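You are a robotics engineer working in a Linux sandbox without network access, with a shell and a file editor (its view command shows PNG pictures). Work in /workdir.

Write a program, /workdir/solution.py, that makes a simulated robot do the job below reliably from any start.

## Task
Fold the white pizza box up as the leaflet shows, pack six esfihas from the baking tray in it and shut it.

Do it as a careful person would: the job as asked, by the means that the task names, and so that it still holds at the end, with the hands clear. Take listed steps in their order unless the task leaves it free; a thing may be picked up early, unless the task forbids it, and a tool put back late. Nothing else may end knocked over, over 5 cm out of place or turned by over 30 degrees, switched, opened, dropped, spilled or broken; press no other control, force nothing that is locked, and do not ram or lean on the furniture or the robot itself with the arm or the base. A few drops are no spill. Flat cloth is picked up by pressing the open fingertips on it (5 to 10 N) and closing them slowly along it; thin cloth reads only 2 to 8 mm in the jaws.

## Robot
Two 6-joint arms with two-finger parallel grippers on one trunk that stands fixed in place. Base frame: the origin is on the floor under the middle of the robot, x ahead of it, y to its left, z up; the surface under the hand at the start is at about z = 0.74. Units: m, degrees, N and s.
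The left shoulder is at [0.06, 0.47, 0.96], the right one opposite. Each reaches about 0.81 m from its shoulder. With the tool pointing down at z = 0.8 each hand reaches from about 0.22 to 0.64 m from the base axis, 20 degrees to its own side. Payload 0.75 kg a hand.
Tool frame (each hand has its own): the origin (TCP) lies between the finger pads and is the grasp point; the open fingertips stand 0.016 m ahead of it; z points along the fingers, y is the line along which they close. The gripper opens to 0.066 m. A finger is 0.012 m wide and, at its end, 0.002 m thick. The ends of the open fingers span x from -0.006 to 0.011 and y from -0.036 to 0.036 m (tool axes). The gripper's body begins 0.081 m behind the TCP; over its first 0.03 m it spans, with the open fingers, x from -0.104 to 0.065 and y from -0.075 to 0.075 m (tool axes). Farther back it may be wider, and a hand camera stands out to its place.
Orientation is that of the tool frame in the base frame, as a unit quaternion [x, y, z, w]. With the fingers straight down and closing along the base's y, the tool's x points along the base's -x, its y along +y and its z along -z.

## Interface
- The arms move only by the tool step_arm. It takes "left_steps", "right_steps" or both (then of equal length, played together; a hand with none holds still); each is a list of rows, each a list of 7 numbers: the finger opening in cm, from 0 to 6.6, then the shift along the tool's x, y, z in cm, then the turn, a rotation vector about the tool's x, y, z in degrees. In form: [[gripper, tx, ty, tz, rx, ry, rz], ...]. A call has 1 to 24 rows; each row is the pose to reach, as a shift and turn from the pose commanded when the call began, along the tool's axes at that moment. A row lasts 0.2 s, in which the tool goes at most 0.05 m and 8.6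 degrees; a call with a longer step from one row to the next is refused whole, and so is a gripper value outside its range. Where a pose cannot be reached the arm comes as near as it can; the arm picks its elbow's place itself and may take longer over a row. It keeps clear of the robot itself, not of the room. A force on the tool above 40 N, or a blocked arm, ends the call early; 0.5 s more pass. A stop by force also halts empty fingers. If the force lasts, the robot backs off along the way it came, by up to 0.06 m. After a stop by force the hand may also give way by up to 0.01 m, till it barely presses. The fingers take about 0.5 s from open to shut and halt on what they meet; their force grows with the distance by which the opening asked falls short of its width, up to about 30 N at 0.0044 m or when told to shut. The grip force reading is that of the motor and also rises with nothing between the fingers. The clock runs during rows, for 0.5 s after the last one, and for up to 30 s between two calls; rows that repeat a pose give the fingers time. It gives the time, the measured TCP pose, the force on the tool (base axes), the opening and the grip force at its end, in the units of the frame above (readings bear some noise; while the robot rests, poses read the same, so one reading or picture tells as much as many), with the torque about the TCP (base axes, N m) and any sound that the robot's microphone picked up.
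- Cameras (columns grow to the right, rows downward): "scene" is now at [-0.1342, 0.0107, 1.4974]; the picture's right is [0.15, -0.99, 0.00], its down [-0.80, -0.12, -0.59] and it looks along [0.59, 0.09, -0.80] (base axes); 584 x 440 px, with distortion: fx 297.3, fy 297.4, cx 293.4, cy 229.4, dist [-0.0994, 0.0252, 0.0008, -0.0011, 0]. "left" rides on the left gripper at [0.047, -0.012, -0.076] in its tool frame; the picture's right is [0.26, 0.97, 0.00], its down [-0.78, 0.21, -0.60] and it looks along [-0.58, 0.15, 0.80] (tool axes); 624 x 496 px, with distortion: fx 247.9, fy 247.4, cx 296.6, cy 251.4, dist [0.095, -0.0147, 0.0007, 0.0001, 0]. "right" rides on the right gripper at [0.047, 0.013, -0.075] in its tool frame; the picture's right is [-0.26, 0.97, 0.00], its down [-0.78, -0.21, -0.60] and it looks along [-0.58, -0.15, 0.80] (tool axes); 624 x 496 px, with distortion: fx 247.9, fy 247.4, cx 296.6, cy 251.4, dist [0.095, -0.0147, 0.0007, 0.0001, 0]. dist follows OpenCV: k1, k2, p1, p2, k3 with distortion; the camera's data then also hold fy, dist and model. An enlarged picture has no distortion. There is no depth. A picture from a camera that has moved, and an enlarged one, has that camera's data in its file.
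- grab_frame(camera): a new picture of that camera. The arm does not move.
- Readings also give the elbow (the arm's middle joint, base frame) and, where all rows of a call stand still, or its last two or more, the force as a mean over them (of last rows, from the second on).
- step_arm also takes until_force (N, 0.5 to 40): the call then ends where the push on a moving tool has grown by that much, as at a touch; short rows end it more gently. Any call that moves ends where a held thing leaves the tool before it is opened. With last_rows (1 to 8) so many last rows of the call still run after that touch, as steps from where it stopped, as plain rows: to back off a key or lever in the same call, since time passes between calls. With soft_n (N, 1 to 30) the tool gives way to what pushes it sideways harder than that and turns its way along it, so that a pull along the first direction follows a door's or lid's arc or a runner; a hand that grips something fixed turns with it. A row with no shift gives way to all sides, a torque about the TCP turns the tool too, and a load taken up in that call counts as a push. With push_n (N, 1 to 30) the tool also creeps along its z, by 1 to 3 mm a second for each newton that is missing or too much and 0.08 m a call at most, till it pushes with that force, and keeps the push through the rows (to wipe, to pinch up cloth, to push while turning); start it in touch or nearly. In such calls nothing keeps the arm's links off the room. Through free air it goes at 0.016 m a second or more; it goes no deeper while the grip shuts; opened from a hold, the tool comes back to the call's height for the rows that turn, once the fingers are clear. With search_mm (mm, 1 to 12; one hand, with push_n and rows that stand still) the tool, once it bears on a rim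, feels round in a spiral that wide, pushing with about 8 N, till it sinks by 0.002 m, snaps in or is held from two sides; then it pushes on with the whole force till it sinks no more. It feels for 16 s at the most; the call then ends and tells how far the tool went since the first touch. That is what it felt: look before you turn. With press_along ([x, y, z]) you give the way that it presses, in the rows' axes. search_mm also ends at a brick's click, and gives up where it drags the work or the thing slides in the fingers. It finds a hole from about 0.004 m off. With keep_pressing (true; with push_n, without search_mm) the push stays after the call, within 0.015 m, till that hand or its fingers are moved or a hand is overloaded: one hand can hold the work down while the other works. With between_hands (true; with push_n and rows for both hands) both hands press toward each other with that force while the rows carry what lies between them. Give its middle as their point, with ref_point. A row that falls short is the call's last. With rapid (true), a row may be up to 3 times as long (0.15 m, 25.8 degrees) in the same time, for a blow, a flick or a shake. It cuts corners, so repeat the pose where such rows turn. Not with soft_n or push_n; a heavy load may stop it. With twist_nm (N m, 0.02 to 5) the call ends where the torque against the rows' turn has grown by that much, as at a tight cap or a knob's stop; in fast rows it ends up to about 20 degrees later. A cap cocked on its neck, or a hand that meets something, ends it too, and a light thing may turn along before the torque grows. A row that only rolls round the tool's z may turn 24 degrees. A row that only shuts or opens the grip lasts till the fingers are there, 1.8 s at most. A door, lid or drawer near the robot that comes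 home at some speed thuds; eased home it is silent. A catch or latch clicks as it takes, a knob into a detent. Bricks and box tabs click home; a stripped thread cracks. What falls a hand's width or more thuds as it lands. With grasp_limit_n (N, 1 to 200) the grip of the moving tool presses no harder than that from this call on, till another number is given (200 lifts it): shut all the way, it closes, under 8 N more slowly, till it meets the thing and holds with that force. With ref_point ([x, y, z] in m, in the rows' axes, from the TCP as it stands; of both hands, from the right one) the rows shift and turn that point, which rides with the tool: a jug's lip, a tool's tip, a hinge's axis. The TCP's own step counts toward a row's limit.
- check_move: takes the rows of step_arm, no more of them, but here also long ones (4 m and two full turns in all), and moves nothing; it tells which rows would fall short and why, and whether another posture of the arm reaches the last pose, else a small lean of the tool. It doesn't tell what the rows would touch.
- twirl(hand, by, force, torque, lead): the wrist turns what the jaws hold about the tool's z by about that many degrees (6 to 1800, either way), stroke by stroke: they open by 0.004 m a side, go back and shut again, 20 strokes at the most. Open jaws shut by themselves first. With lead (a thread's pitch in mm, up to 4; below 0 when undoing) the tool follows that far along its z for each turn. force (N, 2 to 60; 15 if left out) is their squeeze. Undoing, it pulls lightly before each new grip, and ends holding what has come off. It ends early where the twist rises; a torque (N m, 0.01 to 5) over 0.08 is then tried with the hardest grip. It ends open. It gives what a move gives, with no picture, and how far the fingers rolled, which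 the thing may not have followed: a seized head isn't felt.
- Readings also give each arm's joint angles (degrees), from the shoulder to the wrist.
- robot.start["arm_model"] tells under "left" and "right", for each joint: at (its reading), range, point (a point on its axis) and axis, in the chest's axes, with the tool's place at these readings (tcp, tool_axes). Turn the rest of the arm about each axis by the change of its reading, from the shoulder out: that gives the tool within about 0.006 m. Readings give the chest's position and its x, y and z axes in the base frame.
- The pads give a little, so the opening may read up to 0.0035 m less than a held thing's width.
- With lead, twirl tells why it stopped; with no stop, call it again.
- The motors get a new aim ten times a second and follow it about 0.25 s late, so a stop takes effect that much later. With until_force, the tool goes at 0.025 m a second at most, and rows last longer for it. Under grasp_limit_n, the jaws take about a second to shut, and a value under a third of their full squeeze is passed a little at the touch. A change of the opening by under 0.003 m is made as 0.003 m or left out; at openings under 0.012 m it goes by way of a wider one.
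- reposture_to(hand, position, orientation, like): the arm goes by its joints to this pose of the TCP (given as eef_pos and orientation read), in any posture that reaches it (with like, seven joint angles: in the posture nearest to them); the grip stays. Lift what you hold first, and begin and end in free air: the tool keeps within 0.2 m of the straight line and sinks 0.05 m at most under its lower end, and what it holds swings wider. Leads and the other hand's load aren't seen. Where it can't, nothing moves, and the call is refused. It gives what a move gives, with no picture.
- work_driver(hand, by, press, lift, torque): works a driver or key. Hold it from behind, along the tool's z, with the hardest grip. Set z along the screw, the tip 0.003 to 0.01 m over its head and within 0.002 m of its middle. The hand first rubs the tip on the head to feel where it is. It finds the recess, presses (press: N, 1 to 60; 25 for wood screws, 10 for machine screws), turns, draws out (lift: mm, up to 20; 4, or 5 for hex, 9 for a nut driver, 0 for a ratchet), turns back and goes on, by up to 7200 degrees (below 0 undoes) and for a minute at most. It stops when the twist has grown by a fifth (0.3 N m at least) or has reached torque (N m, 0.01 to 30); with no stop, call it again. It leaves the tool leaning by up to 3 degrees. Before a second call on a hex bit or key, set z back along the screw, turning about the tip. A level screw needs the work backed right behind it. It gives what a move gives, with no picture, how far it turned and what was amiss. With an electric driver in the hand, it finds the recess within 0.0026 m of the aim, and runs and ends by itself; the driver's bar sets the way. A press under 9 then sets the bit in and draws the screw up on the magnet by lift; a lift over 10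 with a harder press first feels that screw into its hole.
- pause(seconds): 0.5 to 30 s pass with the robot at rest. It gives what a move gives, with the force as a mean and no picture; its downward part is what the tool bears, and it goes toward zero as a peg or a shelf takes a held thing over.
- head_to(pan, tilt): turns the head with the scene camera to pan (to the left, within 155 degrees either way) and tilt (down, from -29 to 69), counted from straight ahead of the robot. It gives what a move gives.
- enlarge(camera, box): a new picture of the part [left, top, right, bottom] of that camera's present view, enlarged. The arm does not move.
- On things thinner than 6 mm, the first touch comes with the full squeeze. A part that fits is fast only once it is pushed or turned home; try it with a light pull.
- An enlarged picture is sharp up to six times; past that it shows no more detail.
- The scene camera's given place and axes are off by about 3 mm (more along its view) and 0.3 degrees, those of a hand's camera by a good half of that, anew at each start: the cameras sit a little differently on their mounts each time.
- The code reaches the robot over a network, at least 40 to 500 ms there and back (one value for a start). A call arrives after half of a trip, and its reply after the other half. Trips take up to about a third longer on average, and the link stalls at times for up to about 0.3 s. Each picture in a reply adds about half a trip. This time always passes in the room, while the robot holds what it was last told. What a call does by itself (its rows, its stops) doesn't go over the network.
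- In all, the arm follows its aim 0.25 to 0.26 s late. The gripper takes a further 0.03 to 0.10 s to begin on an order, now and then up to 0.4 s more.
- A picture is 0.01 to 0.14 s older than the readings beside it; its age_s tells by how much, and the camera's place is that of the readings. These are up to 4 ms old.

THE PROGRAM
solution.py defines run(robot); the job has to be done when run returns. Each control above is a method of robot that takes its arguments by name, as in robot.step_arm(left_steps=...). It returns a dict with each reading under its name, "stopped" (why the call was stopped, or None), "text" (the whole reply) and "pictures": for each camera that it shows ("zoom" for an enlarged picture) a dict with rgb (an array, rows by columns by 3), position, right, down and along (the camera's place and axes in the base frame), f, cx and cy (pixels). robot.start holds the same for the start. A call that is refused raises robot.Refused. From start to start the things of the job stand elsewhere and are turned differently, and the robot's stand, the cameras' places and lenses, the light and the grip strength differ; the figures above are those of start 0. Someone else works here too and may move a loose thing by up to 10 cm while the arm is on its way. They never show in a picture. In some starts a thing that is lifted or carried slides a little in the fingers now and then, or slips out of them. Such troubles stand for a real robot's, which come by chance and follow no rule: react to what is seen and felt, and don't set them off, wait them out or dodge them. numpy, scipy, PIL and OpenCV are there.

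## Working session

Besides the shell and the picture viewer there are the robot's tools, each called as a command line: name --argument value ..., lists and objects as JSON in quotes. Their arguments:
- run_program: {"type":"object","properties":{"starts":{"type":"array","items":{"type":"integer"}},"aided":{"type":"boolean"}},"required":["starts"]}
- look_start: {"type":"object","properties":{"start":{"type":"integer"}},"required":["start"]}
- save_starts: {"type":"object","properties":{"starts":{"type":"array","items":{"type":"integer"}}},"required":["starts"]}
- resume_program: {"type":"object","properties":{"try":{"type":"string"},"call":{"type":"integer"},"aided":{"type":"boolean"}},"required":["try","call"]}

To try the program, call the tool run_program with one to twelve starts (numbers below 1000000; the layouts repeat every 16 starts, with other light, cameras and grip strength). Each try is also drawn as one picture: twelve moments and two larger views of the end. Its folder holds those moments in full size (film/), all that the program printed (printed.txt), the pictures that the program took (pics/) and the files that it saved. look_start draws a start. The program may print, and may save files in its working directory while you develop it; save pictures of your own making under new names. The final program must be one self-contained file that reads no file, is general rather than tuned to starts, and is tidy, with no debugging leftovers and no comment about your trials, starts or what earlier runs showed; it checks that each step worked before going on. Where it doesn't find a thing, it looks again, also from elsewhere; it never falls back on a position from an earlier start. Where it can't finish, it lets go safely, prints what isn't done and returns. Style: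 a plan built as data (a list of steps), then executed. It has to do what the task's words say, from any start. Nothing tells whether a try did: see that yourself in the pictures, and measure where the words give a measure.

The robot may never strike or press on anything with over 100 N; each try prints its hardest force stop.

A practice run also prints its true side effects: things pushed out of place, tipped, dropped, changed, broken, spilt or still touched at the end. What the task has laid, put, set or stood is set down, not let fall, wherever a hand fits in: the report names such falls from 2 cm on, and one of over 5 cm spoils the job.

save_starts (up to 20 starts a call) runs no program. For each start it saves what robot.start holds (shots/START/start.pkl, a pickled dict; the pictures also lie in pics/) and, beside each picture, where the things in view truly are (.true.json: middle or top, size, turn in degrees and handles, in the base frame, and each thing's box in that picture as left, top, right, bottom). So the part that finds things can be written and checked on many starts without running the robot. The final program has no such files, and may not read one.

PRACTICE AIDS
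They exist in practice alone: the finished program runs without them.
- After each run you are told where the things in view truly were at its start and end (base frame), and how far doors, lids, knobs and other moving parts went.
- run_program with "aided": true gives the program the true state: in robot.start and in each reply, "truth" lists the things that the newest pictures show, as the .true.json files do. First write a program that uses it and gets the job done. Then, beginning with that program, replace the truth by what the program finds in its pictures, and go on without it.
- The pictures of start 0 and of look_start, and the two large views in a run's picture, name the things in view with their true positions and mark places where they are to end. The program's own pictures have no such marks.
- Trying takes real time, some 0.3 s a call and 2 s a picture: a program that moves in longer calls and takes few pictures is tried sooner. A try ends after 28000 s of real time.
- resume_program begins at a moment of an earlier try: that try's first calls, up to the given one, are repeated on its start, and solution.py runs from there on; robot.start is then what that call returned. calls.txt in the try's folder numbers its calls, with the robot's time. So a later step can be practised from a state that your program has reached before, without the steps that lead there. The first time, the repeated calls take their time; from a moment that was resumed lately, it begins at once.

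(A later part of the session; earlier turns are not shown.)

```bash
cd /workdir/dev; cat piv.py
```

```text
UP=np.array([0,0,1.])
def swing(p,R,O,axis,deg): Q=rot(axis,deg); return O+Q@(p-O),Q@R
class Fold:
    """Plane across a crease: s outward from the hinge, z up from the table (mm); lean>0 tips the hand inward."""
    def __init__(f,b,u,v,out,sg=1,gam=0):
        f.O=b.W(u,v,0); f.out=b.B@np.array([out[0],out[1],0.]); f.ax=np.cross(UP,-f.out); f.sg=sg; f.gam=gam
    def R(f,lean): return rot(f.ax,lean)@rot(f.out,f.gam)@frame(-UP,f.out*f.sg)
    def at(f,s,z,lean,g,which=0,gc=None):
        """which: -1 inner tip (A), +1 outer tip (B), 0 middle at (s,z)"""
        R=f.R(lean); return f.O+(f.out*s+UP*z-which*f.sg*R[:,1]*g/2)/1000,R,(g if gc is None else gc)/1000
    def tip(f,L,which=0):
        p,R=L.pose(); p=p+which*f.sg*R[:,1]*L.b.last[L.h+'_gripper_width']/2-f.O; return p@f.out*1000,p[2]*1000
    def pick(f,L,s,leans):
        def make(o): f.sg=o; return [f.at(s,10,l,40)[:2] for l in leans]
        f.sg=L.choose(make); return f
def width(L): return L.b.last[L.h+'_gripper_width']*1000
def pry(b,L,f,se,press,sq,leans,out=7,push=3,dg=9,verbose=True,turn=4,flat=-1.5):
    f.pick(L,se-33,range(-10,leans[-1]+6,6))
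    L.go(*f.at(se+out,60,-7,66,1)); L.path([f.at(se+out,20,-7,66,1)]); f.O[2]+=L.touch(f.at(se+out,0,-7,66,1)[0],1)-0.001
    L.path([f.at(se-push,0,-7,66,1)],force=(0,0,-2),step=0.004); sb=f.tip(L,1)[0]
    L.path([f.at(sb,0,flat,66,1)],force=(0,0,-press)); sa=f.tip(L,-1)[0]
    L.send([L.qc],[0.066-(dg+3)/1000],grasp_limit_n=sq)
    if verbose: L.show('shut')
    for lean in leans:
        w=width(L); L.path([f.at(sa,3,lean,w-1,-1,w-dg)],force=(0,0,-press),turn=turn)
        if verbose or lean==leans[-1]: L.show('lean %d'%lean)
        if b.last[L.h+'_gripper_force']<1.0: break
    sa=f.tip(L,-1)[0]; w=width(L); L.path([f.at(sa,3,lean,w,-1),f.at(sa,3,lean-10,min(66,w+15),-1)],force=(0,0,-5),grasp_limit_n=200,start=f.at(sa,3,lean,w,-1)[:2]); L.path([f.at(sa-2,12,lean-15,66,-1),f.at(sa-2,60,lean/3,66,-1)]); b.sync(); L.show('up')
def drag(b,x,y,at=(0,60)):
    L=b.L; b.sync(); P=b.W(at[0],at[1],3); R=b.B@DOWN; d=np.array([x,y,0.74])-b.c; L.want=False
    L.go(P+[0,0,0.08],R); L.move(P+[0,0,0.02],grip=0.066); L.touch(P,2); p=L.goal[0]; L.move(p,force=(0,0,-12))
    L.move(p+d+unit(d)*0.01,force=(0,0,-12),step=0.02); L.move(L.goal[0]+[0,0,0.07]); b.sync(); L.show('dragged')
    if b.last.get('mock'): b.c=np.array([x,y,.74]); b.sync=lambda:0
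def angle(b,n,d=0): return b.angles().get(n,d) if not b.last.get('mock') else d
def carry(b,L,x,y,yaw,lift=0.004):
    p,R=L.goal; c0=b.c.copy(); y0=np.degrees(np.arctan2(b.B[1,0],b.B[0,0])); c1=np.array([x,y,0.74]); way=[]
    for t in np.linspace(0,1,6):
        Q=rot(UP,(yaw-y0)*t); way.append((c0+(c1-c0)*t+Q@(p-c0)+UP*lift,Q@R))
    L.path(way+[(way[-1][0]-UP*lift,way[-1][1])],step=0.02); b.c=c1; b.B=rot(UP,yaw)
    if b.last.get('mock'): b.sync=lambda:0
    b.sync()
def earcarry(b,u,sv,x,y,yaw):
    L=b.L; f=Fold(b,u,103*sv,(0,sv)); f.pick(L,30,[-42])
    L.go(*f.at(70,45,-42,28,1)); L.path([f.at(64,8,-42,28,1)]); L.settle(); L.path([f.at(50,2,-42,28,1),f.at(26,2,-42,28,1)],step=0.006)
    L.path([f.at(15,17.5,-42,6)]); L.send([L.qc],[0],grasp_limit_n=12); L.show('pinch')
    carry(b,L,x,y,yaw); L.show('carried')
    f=Fold(b,u,103*sv,(0,sv),f.sg); L.path([f.at(26,3,-42,28,1)],grasp_limit_n=200); L.path([f.at(60,3,-42,28,1),f.at(70,50,-42,28,1)]); b.sync(); L.show('off')
def cs(a): return np.cos(np.radians(a)),np.sin(np.radians(a))
def held(f,lean,r,g=3,gc=0): c,s=cs(90+lean); return f.at(r*c,1.5+r*s,lean,g,0,gc)
def bite(b,L,f,th,lean,Lf=41.8,ra=8,slack=12,press=5,grip=200):
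    c,s=cs(th); A=np.array([ra*c-1.5*s,1.5+ra*s+1.5*c]); E=np.array([Lf*c+1.5*s,1.5+Lf*s-1.5*c]); c,s=cs(lean); g=(E-A)@[c,s]; D=(E-A)@[-s,c]; M=A+np.array([c,s])*g/2; back=np.array([-s,c])
    L.go(*f.at(*(M+back*(D+20)),lean,g+slack+6)); L.path([f.at(*(M+back*(D+8)),lean,g+slack+6)]); L.settle(); L.path([f.at(*M,lean,g+slack)]); L.path([f.at(*M,lean,g)],grasp_limit_n=grip)
    r=Lf-D; L.path([held(f,lean,r)],force=(0,0,-press),step=0.003); L.show('bit D=%.0f'%D); return r
def turn(b,L,f,r,leans,press=8,verbose=True):
    for l in leans:
        l0=np.degrees(np.arcsin(L.goal[1][:,2]@f.out)); L.path([held(f,x,r) for x in np.linspace(l0,l,int(abs(l-l0)/7)+2)[1:]],force=(0,0,-press),turn=8)
        if verbose: L.show('turn %d'%l)
def letgo(b,L,f,r,th):
    turn(b,L,f,r,[th-90],3,False); L.path([held(f,th-90,r,16,16)]); L.path([held(f,th-90,65,16,16)]); b.sync(); L.show('off')

def side(b,su,v=50):
    L=b.L; n='right side' if su>0 else 'left side'
    pry(b,L,Fold(b,101.5*su,135,(su,0)),40,20,12,(12,24,36),push=1,verbose=False); c,s=cs(angle(b,n,20))
    pry(b,L,Fold(b,101.5*su,v,(su,0)),41.8*c+1.5*s,20,10,(12,24,36,46),push=0,verbose=False,dg=7)
    f=Fold(b,101.5*su,v,(su,0)).pick(L,0,range(-20,55,10)); r=bite(b,L,f,angle(b,n,38),-20); turn(b,L,f,7,[20,50]); letgo(b,L,f,7,78)
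def shift(b,x,y,yaw,th=82,sides=(1,-1)):
    L=b.L; y0=np.degrees(np.arctan2(b.B[1,0],b.B[0,0])); c1=np.array([x,y,.74])
    def make(o):
        p,R,g=held(Fold(b,101.5*o[0],o[1],(o[0],0),o[2]),th-90,17)
        return [(b.c+(c1-b.c)*t+rot(UP,(yaw-y0)*t)@(p-b.c),rot(UP,(yaw-y0)*t)@R) for t in np.linspace(0,1,5)]
    su,v,sg=L.choose(make,[(su,v,sg) for v in(50,0) for su in sides for sg in(1,-1)],False); f=Fold(b,101.5*su,v,(su,0),sg)
    L.go(*held(f,th-90,65,32,32)); L.path([held(f,th-90,17,32,32)]); L.send([L.qc],[0],grasp_limit_n=200); carry(b,L,x,y,yaw,0.002)
    L.fingers(0.026); L.move(L.goal[0]-L.goal[1][:,2]*0.05); b.sync(); L.show('shifted')
def ear(b,su,sv,top=148,back=85,press=10,rho=36,z=18):
    L=b.L; n=('right' if su>0 else 'left'); th=max(80,angle(b,n+' side',75)); e0=angle(b,n+(' back ear' if sv>0 else ' front ear'),0)
    H=b.W(101.5*su,103*sv,1.5); U=b.B[:,0]*su; V=b.B[:,1]*sv
    def at(e,th,r,g,sg):
        c,s=cs(th); a=U*c+UP*s; n=-U*s+UP*c; c,s=cs(e); return H+(a*r+(V*c+n*s)*rho)/1000,frame(-a,(n*c-V*s)*sg),g/1000
    sg=L.choose(lambda o:[at(e,min(87,th+e/4),z,0,o)[:2] for e in range(0,top+1,12)])
    L.go(*at(e0,th,64,32,sg)); L.path([at(e0,th,z,32,sg)]); L.fingers(0)
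    way=lambda a,c:[at(e,min(87,th+e/4),z,0,sg) for e in np.linspace(a,c,int(abs(c-a)/10)+2)[1:]]
    L.path(way(e0,90),force=(0,0,-press),turn=8)
    L.path(way(90,top),force=(0,0,-press),turn=8)
    L.path(way(top,back),force=(0,0,-press/2),turn=8); L.path([at(back,th+3,z,16,sg)]); L.path([at(back,th+3,68,16,sg)]); b.sync(); L.show('ear off')
def refresh(b): b.look(0,60,20,130)
def pitch(b,su,sv,top,press=8,rho=30):
    L=b.L; f=Fold(b,(101.5-rho+5)*su,106.5*sv,(0,sv)).pick(L,0,range(0,-top-5,-10))
    def at(l,g,r=15): c,s=cs(l); return f.at(-3.5*c-r*s,1.5+r*c-3.5*s,l,g)
    L.go(*f.at(0,72,0,30)); L.path([f.at(0,17,0,30)]); L.path([at(0,0)]); L.path([at(0,0,11)],force=(0,0,-press))
    for l in(top/2,top):
        l0=np.degrees(np.arcsin(L.goal[1][:,2]@f.out)); L.path([at(x,0,11) for x in np.linspace(l0,-l,4)[1:]],force=(0,0,-press)); L.show('pitch %d'%l)
    L.path([at(x,0,11) for x in np.linspace(-top,0,6)[1:]],force=(0,0,-3)); L.path([at(0,20,14)]); L.path([f.at(0,75,0,20)]); b.sync(); L.show('off')
def strip(b,d=(10,1,1)):
    """hinge points and end of the front strip as (s outward from its root, z)"""
    a=np.cumsum([angle(b,n,x) for n,x in zip(('front wall','wall top','inner wall'),d)]); P=[np.array([0,1.5])]
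    for l,t in zip((42.8,7.3,38.9),a): P.append(P[-1]+l*np.array(cs(t)))
    return np.array(P),a
def curl1(b,lean=-48,top=52,press=6,share=0.4):
    L=b.L; f=Fold(b,0,-156.6,(0,-1)).pick(L,5,range(lean,top+8,10)); P,a=strip(b); se,ze=P[3][0]-50.1,P[3][1]-1.5; sb=se-(ze-1)*np.tan(np.radians(-lean))
    L.go(*f.at(se+14,50,lean,34,1)); L.path([f.at(se+10,8,lean,34,1)]); L.settle(); L.path([f.at(se,1.5,lean,34,1),f.at(sb,1.5,lean,34,1)],step=0.006)
    r=39-min(28,(ze-1)/cs(lean)[0])
    def at(l,r,g=3,gc=0): c,s=cs(90+l); c2,s2=cs((90+l)*share); return f.at(r*c+7.3*(c2-1),3+r*s+7.3*s2,l,g,0,gc)
    L.path([at(lean,r)],step=0.004); L.show('bit %d'%r)
    for l0,l1 in((lean,0),(0,top)): L.path([at(l,r) for l in np.linspace(l0,l1,8)[1:]],force=(0,0,-press),turn=8); L.show('turn %d'%l1)
    L.path([at(l,r) for l in np.linspace(top,-10,9)[1:]],force=(0,0,-2),turn=8); L.path([at(-10,r,18,18)]); L.path([at(-10,65,18,18)]); b.sync(); L.show('off')
def frontpry(b,leans,press=18,sq=9):
    P,a=strip(b,(10,30,40)); pry(b,b.L,Fold(b,0,-106.5,(0,-1)),P[1:3,0].max()+1.5,press,sq,leans,out=max(7,P[3,0]-P[2,0]),push=0,dg=7)
def chain(f,a,r,lean=None,g=3,gc=0,dz=0):
    """fingers on the inner wall, r from its hinge, with the strip at absolute angles a"""
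    P=np.array([0,1.5+dz])+42.8*np.array(cs(a[0]))+7.3*np.array(cs(a[1]))+r*np.array(cs(a[2]))
    return f.at(*P,a[2]-90 if lean is None else lean,g,0,gc)
def raise1(b,lean=-48,r=16):
    L=b.L; f=Fold(b,0,-106.5,(0,-1)); P,a=strip(b); se,ze=P[3][0],P[3][1]-1.5
    def make(o): f.sg=o; return [f.at(se,2,lean,34,1)[:2]]+[chain(f,(min(76,t-20),t-30,t),28)[:2] for t in range(40,165,10)]
    f.sg=L.choose(make); sb=se-(39-r)*cs(90+lean)[0]; zb=ze-(39-r)*cs(90+lean)[1]
    L.go(*f.at(se+14,50,lean,30,1)); L.path([f.at(se+10,8,lean,30,1)]); L.settle(); L.path([f.at(se,max(1.5,zb),lean,30,1),f.at(sb,max(1.5,zb),lean,30,1)],step=0.006)
    t0=90+lean; L.path([chain(f,(t0-22,t0-11,t0),r)],step=0.004)
    L.path([chain(f,(t-28,t-14,t),r) for t in np.linspace(t0+8,105,9)],turn=8); L.show('up')
    L.path([chain(f,(t*.8-4,t*.9-2,t),r) for t in np.linspace(95,t0,8)],turn=8); L.path([chain(f,(30,36,t0),r,g=18,gc=18)]); b.sync(); L.show('loose'); b.L.sg=f.sg
def raise2(b,lean=-48,r=28,top=103):
    L=b.L; f=Fold(b,0,-106.5,(0,-1),L.sg); P,a=strip(b,(25,6,6)); c,s=cs(90+lean); M=P[1]-np.array([c,s])*(42.8-r)+np.array([s,-c])*3
    L.path([f.at(*M,lean,18)],step=0.006); L.show('deep'); L.path([held(f,lean,r)],step=0.004,force=(0,0,-3)); L.show('bit')
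    turn(b,L,f,r,[top-90],5); turn(b,L,f,r,[-28],2); L.path([held(f,-28,r,16,16)]); b.sync(); f=Fold(b,0,-106.5,(0,-1),L.sg); L.path([held(f,-30,72,18,18)]); L.show('out')
def front(b): b.sync(); return Fold(b,0,-106.5,(0,-1),b.L.sg)
def over(b,r=28,top=162):
    L=b.L; f=front(b); P,a=strip(b,(48,8,8)); L.path([chain(f,a,r,g=14,gc=14)]); L.path([chain(f,a,r)])
    def ang(t): t1=a[0]+(t-a[2])*0.27; return t1,t1+(t-t1)*0.62,t
    L.path([chain(f,ang(t),r) for t in np.linspace(a[2]+8,top,13)],turn=8,force=(0,0,-5)); L.show('over'); f=front(b); l=top-90
    x,z=f.tip(L,1); print(x,z); L.path([f.at(x,z-2,l,8,1),f.at(x-1,z-8,l-6,14,1),f.at(x-1,43,l-20,20,1)],force=(0,0,-4),step=0.004); L.show('down'); f=front(b); x,z=f.tip(L,1); print(x,z); b.look(0,-100,20,60)
    L.path([f.at(-25,41,30,24,1),f.at(-25,39,-4,24,1)],force=(0,0,-5)); L.show('upright'); f=front(b); print(f.tip(L,1)); b.look(0,-100,20,60)
def tuck(b):
    L=b.L; f=front(b)
    L.path([f.at(-26,38,-4,2,1)],force=(0,0,-5),step=0.002); L.path([f.at(-28,37,22,2,-1)],force=(0,0,-5)); L.show('closed'); L.path([f.at(-28,37,22,g,-1) for g in range(8,54,6)],force=(0,0,-5)); L.show('swapped'); f=front(b); print(f.tip(L,-1))
    L.path([f.at(-30,36,6,48,-1),f.at(-29,33,0,36,-1),f.at(-26,26,0,29,-1)],force=(0,0,-4),step=0.005); L.show('half'); b.look(0,-100,20,60); f=front(b); print(f.tip(L,-1))
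    L.path([f.at(-20,20,0,22,-1),f.at(-9,16,0,10,-1,6)],force=(0,0,-4),step=0.004); L.show('shut')
    L.path([f.at(-9,9,0,10,-1,6)],force=(0,0,-12),step=0.004); L.show('pressed'); b.look(0,-100,20,60)
    L.fingers(0.02); L.show('open'); L.fingers(0.04); L.move(L.goal[0]+[0,0,0.08]); L.show('off'); b.look(0,-100,20,60)
def overbend(b,L,f,r,top,press=8):
    """from a shallow pinch: turn, then the outer tip carries the flap on while the inner one stands on the card"""
    turn(b,L,f,r,[54],press,False); way=[]
    for phi,g in((146,14),(148,22),((148+top)/2,24),(top,24)):
        c,s=cs(phi); z=3+r*s; way.append(f.at(r*c,z-1,min(54,np.degrees(np.arcsin(min(1,(z-3)/g)))),g,1))
    L.path(way,force=(0,0,-press-3),step=0.004); L.show('flat'); print(np.round(f.tip(L,1)),np.round(f.tip(L,-1)))
    L.path([f.at(r*cs(150)[0],3+r*cs(150)[1],15,24,1),f.at(-12,30,5,26,1),f.at(8,36,0,30,1),f.at(12,65,0,30,1)]); b.sync(); L.show('off')
def side3(b,su,v=30,top=160,r=28):
    L=b.L; th=angle(b,'right side' if su>0 else 'left side',72); f=Fold(b,101.5*su,v,(su,0)).pick(L,0,range(-10,60,8)); l=max(th-90,-10)
    L.go(*held(f,l,65,26,26)); L.path([held(f,l,r,26,26)]); L.settle(); L.fingers(0); overbend(b,L,f,r,top)
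def fold(b,L,f,a,th0,top,Lf=41.8,press=18,short=4,verbose=True):
    """inner tip stands on the card, a inside the crease; the outer finger draws the flap over"""
    f.pick(L,-a+20,range(-5,52,8)); way=[]; A=np.array([-a,3.]); rt=Lf-12
    for phi in np.arange(th0,top+6,6).clip(0,top):
        c,s=cs(phi); n=np.array([s,-c])*1.5+[0,1.5]
        if phi<=135: l=min(45,(phi-th0)*0.95); g=(n+Lf*np.array([c,s])-A)@cs(l); rt=min(Lf-10,(A+g*np.array(cs(l))-n)@[c,s])
        else: d=n+rt*np.array([c,s])-A; l=min(45,np.degrees(np.arctan2(d[1],d[0]))); g=np.hypot(*d); rt-=0.8
        way.append((l,min(66,g)))
    L.go(*f.at(-a,60,0,66,-1)); L.path([f.at(-a,15,0,66,-1)]); f.O[2]+=L.touch(f.at(-a,3,0,66,-1)[0],2)-0.001; L.path([f.at(-a,3,0,66,-1)],force=(0,0,-press))
    n=len(way)*2//3
    for part in(way[:n],way[n:]):
        L.path([f.at(-a,3,l,g,-1,g-short) for l,g in part],force=(0,0,-press),turn=8)
        if verbose: L.show('fold l=%.0f g=%.0f'%part[-1]); print(np.round(f.tip(L,1)),np.round(f.tip(L,-1)))
    a=-f.tip(L,-1)[0]; g0=width(L); L.path([f.at(-a,3,l,g,-1) for l,g in zip([30,35,35,30,22,14,6,0],np.linspace(g0+4,66,8))],force=(0,0,-press*0.6),turn=8)
    L.path([f.at(-a+4,15,0,66,-1),f.at(-a+4,60,0,66,-1)]); b.sync(); L.show('off')
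def side3(b,su,v=30,top=162):
    fold(b,b.L,Fold(b,101.5*su,v,(su,0)),45,angle(b,'right side' if su>0 else 'left side',72),top)
def tuck(b):
    L=b.L; f=front(b)
    L.path([f.at(-26,38,-4,2,1)],force=(0,0,-5),step=0.002); L.path([f.at(-28,36,20,2,-1),f.at(-28,36,42,2,-1)],force=(0,0,-5)); L.show('closed'); L.path([f.at(-28,36,42,g,-1) for g in range(8,50,6)],force=(0,0,-5)); L.show('swapped'); f=front(b); print(f.tip(L,-1))
    L.path([f.at(-29,35,20,46,-1),f.at(-29,34,0,42,-1),f.at(-29,31,0,33,-1),f.at(-26,26,0,29,-1)],force=(0,0,-4),step=0.005); L.show('half'); b.look(0,-100,20,60); f=front(b); print(f.tip(L,-1))
    L.path([f.at(-20,20,0,22,-1),f.at(-9,16,0,10,-1,6)],force=(0,0,-4),step=0.004); L.show('shut')
    L.path([f.at(-9,9,0,10,-1,6)],force=(0,0,-12),step=0.004); L.show('pressed'); b.look(0,-100,20,60)
    L.fingers(0.02); L.show('open'); L.fingers(0.04); L.move(L.goal[0]+[0,0,0.08]); L.show('off'); b.look(0,-100,20,60)
def over(b,r=18,top=160):
    L=b.L; f=front(b); P,a=strip(b,(48,8,8)); L.path([chain(f,a,r,g=14,gc=14)]); L.path([chain(f,a,r)])
    def ang(t): t1=a[0]+(t-a[2])*0.25; return t1,t1+(t-t1)*0.6,t
    L.path([chain(f,ang(t),r) for t in np.linspace(a[2]+8,top,13)],turn=8,force=(0,0,-5)); L.show('over'); l=top-90
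    x,z=f.tip(L,1); print(x,z); F=(0,0,-8); x1=x-6; z1=49
    L.path([f.at(x,z-1,l,8,1),f.at(x-2,z-2,l-8,18,1),f.at(x-4,z1,l-22,28,1),f.at(x1,z1,30,30,1),f.at(x1,z1,-6,30,1)],force=F,step=0.004,turn=7); L.show('upright'); print(f.tip(L,1)); b.look(0,-100,20,60)
    L.path([f.at(x1,z1,-6,2,1)],force=F,step=0.002); L.path([f.at(x1-2,z1,28,2,-1)],force=F); L.show('closed'); L.path([f.at(x1-2,z1,28,g,-1) for g in range(8,50,6)],force=F); L.show('swapped'); print(f.tip(L,-1))
    L.path([f.at(x1-2,z1,-20,44,-1)],force=F); L.show('behind'); b.look(0,-100,20,60); L.x1=x1-2
def tuck(b):
    L=b.L; f=Fold(b,0,-106.5,(0,-1),L.sg); F=(0,0,-7)
    L.path([f.at(L.x1,46,-20,32,-1),f.at(-20,38,-12,27,-1),f.at(-22,28,0,25,-1)],force=F,step=0.004); L.show('half'); b.look(0,-100,20,60)
    L.path([f.at(-20,20,0,22,-1),f.at(-9,18,0,10,-1,6)],force=(0,0,-4),step=0.004); L.show('shut')
    L.path([f.at(-9,11,0,10,-1,6)],force=(0,0,-12),step=0.004); L.show('pressed'); b.look(0,-100,20,60)
    L.fingers(0.016); L.show('open'); L.fingers(0.04); L.move(L.goal[0]+[0,0,0.08]); L.show('off'); b.look(0,-100,20,60)
def tuck(b):
    L=b.L; f=Fold(b,0,-106.5,(0,-1),L.sg); F=(0,0,-6)
    L.path([f.at(L.x1,46,-20,32,-1),f.at(-21,38,-12,28,-1),f.at(-25,28,0,28,-1)],force=F,step=0.004); L.show('half')
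    L.path([f.at(-25,19,0,28,-1)],force=(0,0,-3),step=0.004); L.show('low')
    L.path([f.at(-17,20,-2,19,-1)],step=0.002); L.show('riding')
    L.path([f.at(-9,22,-5,10,-1,5)],step=0.002); L.show('shut'); b.look(0,-100,20,60)
    L.fingers(0.016); L.show('open'); L.fingers(0.04); L.move(L.goal[0]+[0,0,0.08]); L.show('off'); b.look(0,-100,20,60)
def tuck(b):
    L=b.L; f=Fold(b,0,-106.5,(0,-1),L.sg); F=(0,0,-6)
    L.path([f.at(L.x1,46,-20,32,-1),f.at(-21,38,-12,28,-1),f.at(-25,28,0,28,-1)],force=F,step=0.004); L.show('half')
    L.path([f.at(-26,16,0,29,-1),f.at(-26,5,0,29,-1)],force=(0,0,-4),step=0.004); L.show('low')
    L.path([f.at(-17,5,0,19,-1)],step=0.002); L.show('riding')
    L.path([f.at(-9,5,0,10,-1,6)],step=0.002); L.show('shut'); b.look(0,-100,20,60)
    L.path([f.at(-9,2,0,10,-1,6)],force=(0,0,-8),step=0.002); L.show('pressed')
    L.fingers(0.016); L.show('open'); L.fingers(0.04); L.move(L.goal[0]+[0,0,0.08]); L.show('off'); b.look(0,-100,20,60)
def over(b,r=22,top=162):
    L=b.L; f=front(b); P,a=strip(b,(48,8,8)); L.path([chain(f,a,r,g=14,gc=14)]); L.path([chain(f,a,r)])
    L.path([chain(f,(45,58,t),r) for t in np.linspace(a[2]+8,top,13)],turn=8,force=(0,0,-6)); L.show('over'); l=top-90
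    L.path([chain(f,(66,82,top),r)],force=(0,0,-3),step=0.004); L.show('over2')
    x,z=f.tip(L,1); print(x,z); F=(0,0,-7); x1=-13; z1=52
    L.path([f.at(x,z-1,l,8,1),f.at(x-2,z-2,l-8,16,1),f.at((x+x1)/2,z1,l-22,26,1),f.at(x1,z1,30,26,1),f.at(x1,z1,-6,26,1)],force=F,step=0.004,turn=7); L.show('upright'); print(f.tip(L,1)); b.look(0,-100,20,60)
    L.path([f.at(x1,z1,-6,2,1)],force=F,step=0.002); L.path([f.at(x1-2,z1,28,2,-1)],force=F); L.show('closed'); L.path([f.at(x1-2,z1,28,g,-1) for g in range(8,50,6)],force=F); L.show('swapped'); print(f.tip(L,-1))
    L.path([f.at(x1-2,z1,-20,44,-1)],force=F); L.show('behind'); b.look(0,-100,20,60); L.x1=x1-2
def tuck(b):
    L=b.L; f=Fold(b,0,-106.5,(0,-1),L.sg); F=(0,0,-6)
    L.path([f.at(L.x1,49,-20,32,-1),f.at(-20,41,-12,27,-1),f.at(-22,31,0,25,-1)],force=F,step=0.004); L.show('half')
    L.path([f.at(-21,20,0,24,-1)],force=(0,0,-4),step=0.004); L.show('low')
    L.path([f.at(-15,18,0,17,-1)],step=0.002); L.show('riding')
    L.path([f.at(-9,18,0,10,-1,7)],step=0.002); L.show('shut'); b.look(0,-100,20,60)
def homeA(b):
    L=b.L; f=Fold(b,0,-106.5,(0,-1),L.sg)
    L.path([f.at(-9,12,0,10,-1,7)],force=(0,0,-8),step=0.002); L.show('pressed')
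    L.path([f.at(-9,9,0,10,-1,7)],force=(0,0,-14),step=0.002); L.show('pressed')
    L.fingers(0.016); L.show('open'); L.fingers(0.04); L.move(L.goal[0]+[0,0,0.08]); L.show('off'); b.look(0,-100,20,60)
def over(b,r=22,top=162,mid=126):
    L=b.L; f=front(b); P,a=strip(b,(48,8,8)); L.path([chain(f,a,r,g=14,gc=14)]); L.path([chain(f,a,r)])
    L.path([chain(f,(45,58,t),r) for t in np.linspace(a[2]+8,mid,9)],turn=8,force=(0,0,-6)); L.show('over'); l=top-90
    L.path([chain(f,(62,80,mid),r),chain(f,(72,92,mid+15),r),chain(f,(72,105,top),r)],force=(0,0,-4),step=0.004); L.show('over2')
    x,z=f.tip(L,1); print(x,z); F=(0,0,-7); x1=-13; z1=52
    L.path([f.at(x,z-1,l,8,1),f.at(x-2,z-2,l-8,16,1),f.at((x+x1)/2,z1,l-22,26,1),f.at(x1,z1,30,26,1),f.at(x1,z1,-6,26,1)],force=F,step=0.004,turn=7); L.show('upright'); print(f.tip(L,1)); b.look(0,-100,20,60)
    L.path([f.at(x1,z1,-6,2,1)],force=F,step=0.002); L.path([f.at(x1-2,z1,28,2,-1)],force=F); L.show('closed'); L.path([f.at(x1-2,z1,28,g,-1) for g in range(8,50,6)],force=F); L.show('swapped'); print(f.tip(L,-1))
    L.path([f.at(x1-2,z1,-20,44,-1)],force=F); L.show('behind'); b.look(0,-100,20,60); L.x1=x1-2
def tuck(b):
    L=b.L; f=Fold(b,0,-106.5,(0,-1),L.sg); F=(0,0,-6)
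    L.path([f.at(L.x1,49,-20,34,-1),f.at(-22,41,-12,30,-1),f.at(-25,32,0,28,-1)],force=F,step=0.004); L.show('half')
    L.path([f.at(-21,27,0,23,-1)],force=(0,0,-3),step=0.002); L.show('low')
    L.path([f.at(-15,25,0,17,-1)],step=0.002); L.show('riding')
    L.path([f.at(-9,25,0,10,-1,0)],step=0.002); L.show('shut'); b.look(0,-100,20,60)
def homeA(b):
    L=b.L; f=Fold(b,0,-106.5,(0,-1),L.sg)
    L.path([f.at(-9,21,0,10,-1,0)],force=(0,0,-8),step=0.002); L.show('pressed')
    L.path([f.at(-9,18,0,10,-1,0)],force=(0,0,-15),step=0.002); L.show('pressed')
    L.fingers(0.016); L.show('open'); L.fingers(0.04); L.move(L.goal[0]+[0,0,0.08]); L.show('off'); b.look(0,-100,20,60)
def over(b,r=20,top=162,mid=138):
    L=b.L; f=front(b); P,a=strip(b,(48,8,8)); L.path([chain(f,a,r,g=14,gc=14)]); L.path([chain(f,a,r)])
    L.path([chain(f,(62,70,80),r),chain(f,(74,88,100),r),chain(f,(76,104,120),r),chain(f,(76,118,mid),r)],turn=8,force=(0,0,-4)); L.show('over'); l=top-90
    L.path([chain(f,(58,95,mid-10),r),chain(f,(45,84,mid-5),r),chain(f,(42,82,top),r)],force=(0,0,-6),step=0.006); L.show('over2')
    L.path([chain(f,(72,105,top),r)],force=(0,0,-3),step=0.006); L.show('over3')
    x,z=f.tip(L,1); print(x,z); F=(0,0,-7); x1=-14; z1=51
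    L.path([f.at(x,z-1,l,8,1),f.at(x-2,z-2,l-8,18,1),f.at((x+x1)/2,z1,l-22,28,1),f.at(x1,z1,30,28,1),f.at(x1,z1,-6,28,1)],force=F,step=0.004,turn=7); L.show('upright'); print(f.tip(L,1)); b.look(0,-100,20,60)
    L.path([f.at(x1,z1,-6,2,1)],force=F,step=0.002); L.path([f.at(x1-2,z1,28,2,-1)],force=F); L.show('closed'); L.path([f.at(x1-2,z1,28,g,-1) for g in range(8,50,6)],force=F); L.show('swapped'); print(f.tip(L,-1))
    L.path([f.at(x1-2,z1,-20,44,-1)],force=F); L.show('behind'); b.look(0,-100,20,60); L.x1=x1-2
def tuck(b):
    L=b.L; f=Fold(b,0,-106.5,(0,-1),L.sg); F=(0,0,-6)
    L.path([f.at(L.x1,49,-20,34,-1),f.at(-22,41,-12,30,-1),f.at(-26,31,0,29,-1)],force=F,step=0.004); L.show('half')
    L.path([f.at(-25,22,0,28,-1)],force=(0,0,-3),step=0.002); L.show('low')
    L.path([f.at(-17,14,0,19,-1)],step=0.002); L.show('riding')
    L.path([f.at(-9,14,0,10,-1,0)],step=0.002); L.show('shut'); b.look(0,-100,20,60)
def homeA(b):
    L=b.L; f=Fold(b,0,-106.5,(0,-1),L.sg)
    L.path([f.at(-9,10,0,10,-1,0)],force=(0,0,-8),step=0.002); L.show('pressed')
    L.path([f.at(-9,7,0,10,-1,0)],force=(0,0,-15),step=0.002); L.show('pressed')
    L.fingers(0.016); L.show('open'); L.fingers(0.04); L.move(L.goal[0]+[0,0,0.08]); L.show('off'); b.look(0,-100,20,60)
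def tuck(b):
    L=b.L; f=front(b); F=(0,0,-6); x=f.tip(L,-1)[0]
    L.path([f.at(x,46,-20,14-x,-1),f.at(-21,38,-12,28,-1),f.at(-25,28,0,28,-1)],force=F,step=0.004); L.show('half'); f=front(b)
    L.path([f.at(-26,16,0,29,-1),f.at(-26,4.5,0,29,-1)],force=(0,0,-4),step=0.004); L.show('low')
    L.path([f.at(-26,4.5,12,36,-1)],force=(0,0,-1)); L.show('leant')
    L.path([f.at(-17,6.4,12,26,-1)],step=0.002); L.show('riding')
    L.path([f.at(-8,8.3,12,17,-1,8)],step=0.002); L.show('shut'); b.look(0,-100,20,60)
def homeA(b):
    L=b.L
    for g in(14,17,20,24): L.fingers(g/1000); L.show('open')
    L.fingers(0.04); L.move(L.goal[0]+[0,0,0.08]); L.show('off'); b.look(0,-100,20,60)
def tuck(b):
    L=b.L; f=front(b); F=(0,0,-6); x=f.tip(L,-1)[0]
    L.path([f.at(x,46,-20,14-x,-1),f.at(-21,38,-12,28,-1),f.at(-25,28,0,28,-1)],force=F,step=0.004); L.show('half'); f=front(b)
    L.path([f.at(-26,16,0,29,-1),f.at(-26,7,0,28,-1),f.at(-24,4,0,25,-1,22)],force=(0,0,-5),step=0.004); L.show('low')
    L.path([f.at(-24,4,8,30.5,-1,27)],force=(0,0,-4),turn=2); L.show('leant')
    L.path([f.at(-17,5,8,23,-1,18)],step=0.002); L.show('riding')
    L.path([f.at(-8,6.2,8,15.3,-1,5)],step=0.002); L.show('shut'); b.look(0,-100,20,60)
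def homeA(b):
    L=b.L
    for g in(12,16,20): L.fingers(g/1000); L.show('open')
    L.fingers(0.04); L.move(L.goal[0]+[0,0,0.08]); L.show('off'); b.look(0,-100,20,60)
def homeA(b):
    L=b.L; f=front(b); L.fingers(0); L.show('tight'); x,z=f.tip(L,-1); print(x,z)
    L.path([f.at(x,z-2,8,12,-1,0)],force=(0,0,-5)); L.show('down'); x,z=f.tip(L,-1); print(x,z)
    L.path([f.at(x,z-1.5,16,17,-1,0)],force=(0,0,-6),turn=3); L.show('lean')
    L.path([f.at(x+1,z-3,24,22,-1,0)],force=(0,0,-6),turn=3); L.show('lean'); b.look(0,-100,20,60)
    for g in(26,32): L.fingers(g/1000); L.show('open')
    L.fingers(0.04); L.move(L.goal[0]+[0,0,0.08]); L.show('off'); b.look(0,-100,20,60)
def pressA(b):
    L=b.L; b.sync(); P=b.W(0,-99,49); sg=L.choose(lambda o:[(P,frame(-UP,b.B[:,0]*o))]); R=frame(-UP,b.B[:,0]*sg)
    L.go(P+UP*0.04,R,0.04); L.move(P+UP*0.008); L.settle()
    for F,z in((3,2),(6,3),(10,4),(15,5)): L.move(P-UP*z/1000,force=(0,0,-F)); L.show('press %d'%F)
    L.move(P+UP*0.05); L.show('off'); b.look(0,-100,20,60); L.show('off')
def homeA(b):
    L=b.L; f=front(b); x,z=f.tip(L,-1); print(x,z)
    for dz,F,S in((4,6,14),(6,10,14),(7,10,8),(7,10,5)):
        L.path([f.at(x,z-dz,8,10,-1,0)],force=(0,0,-F),grasp_limit_n=S); L.show('down'); print(np.round(f.tip(L,-1),1),[b.angles().get(k) for k in('front wall','wall top','inner wall')])
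    b.look(0,-100,20,60); L.send([L.qc],[0.02],grasp_limit_n=200); L.show('open')
    L.fingers(0.04); L.move(L.goal[0]+[0,0,0.08]); L.show('off'); b.look(0,-100,20,60)
```

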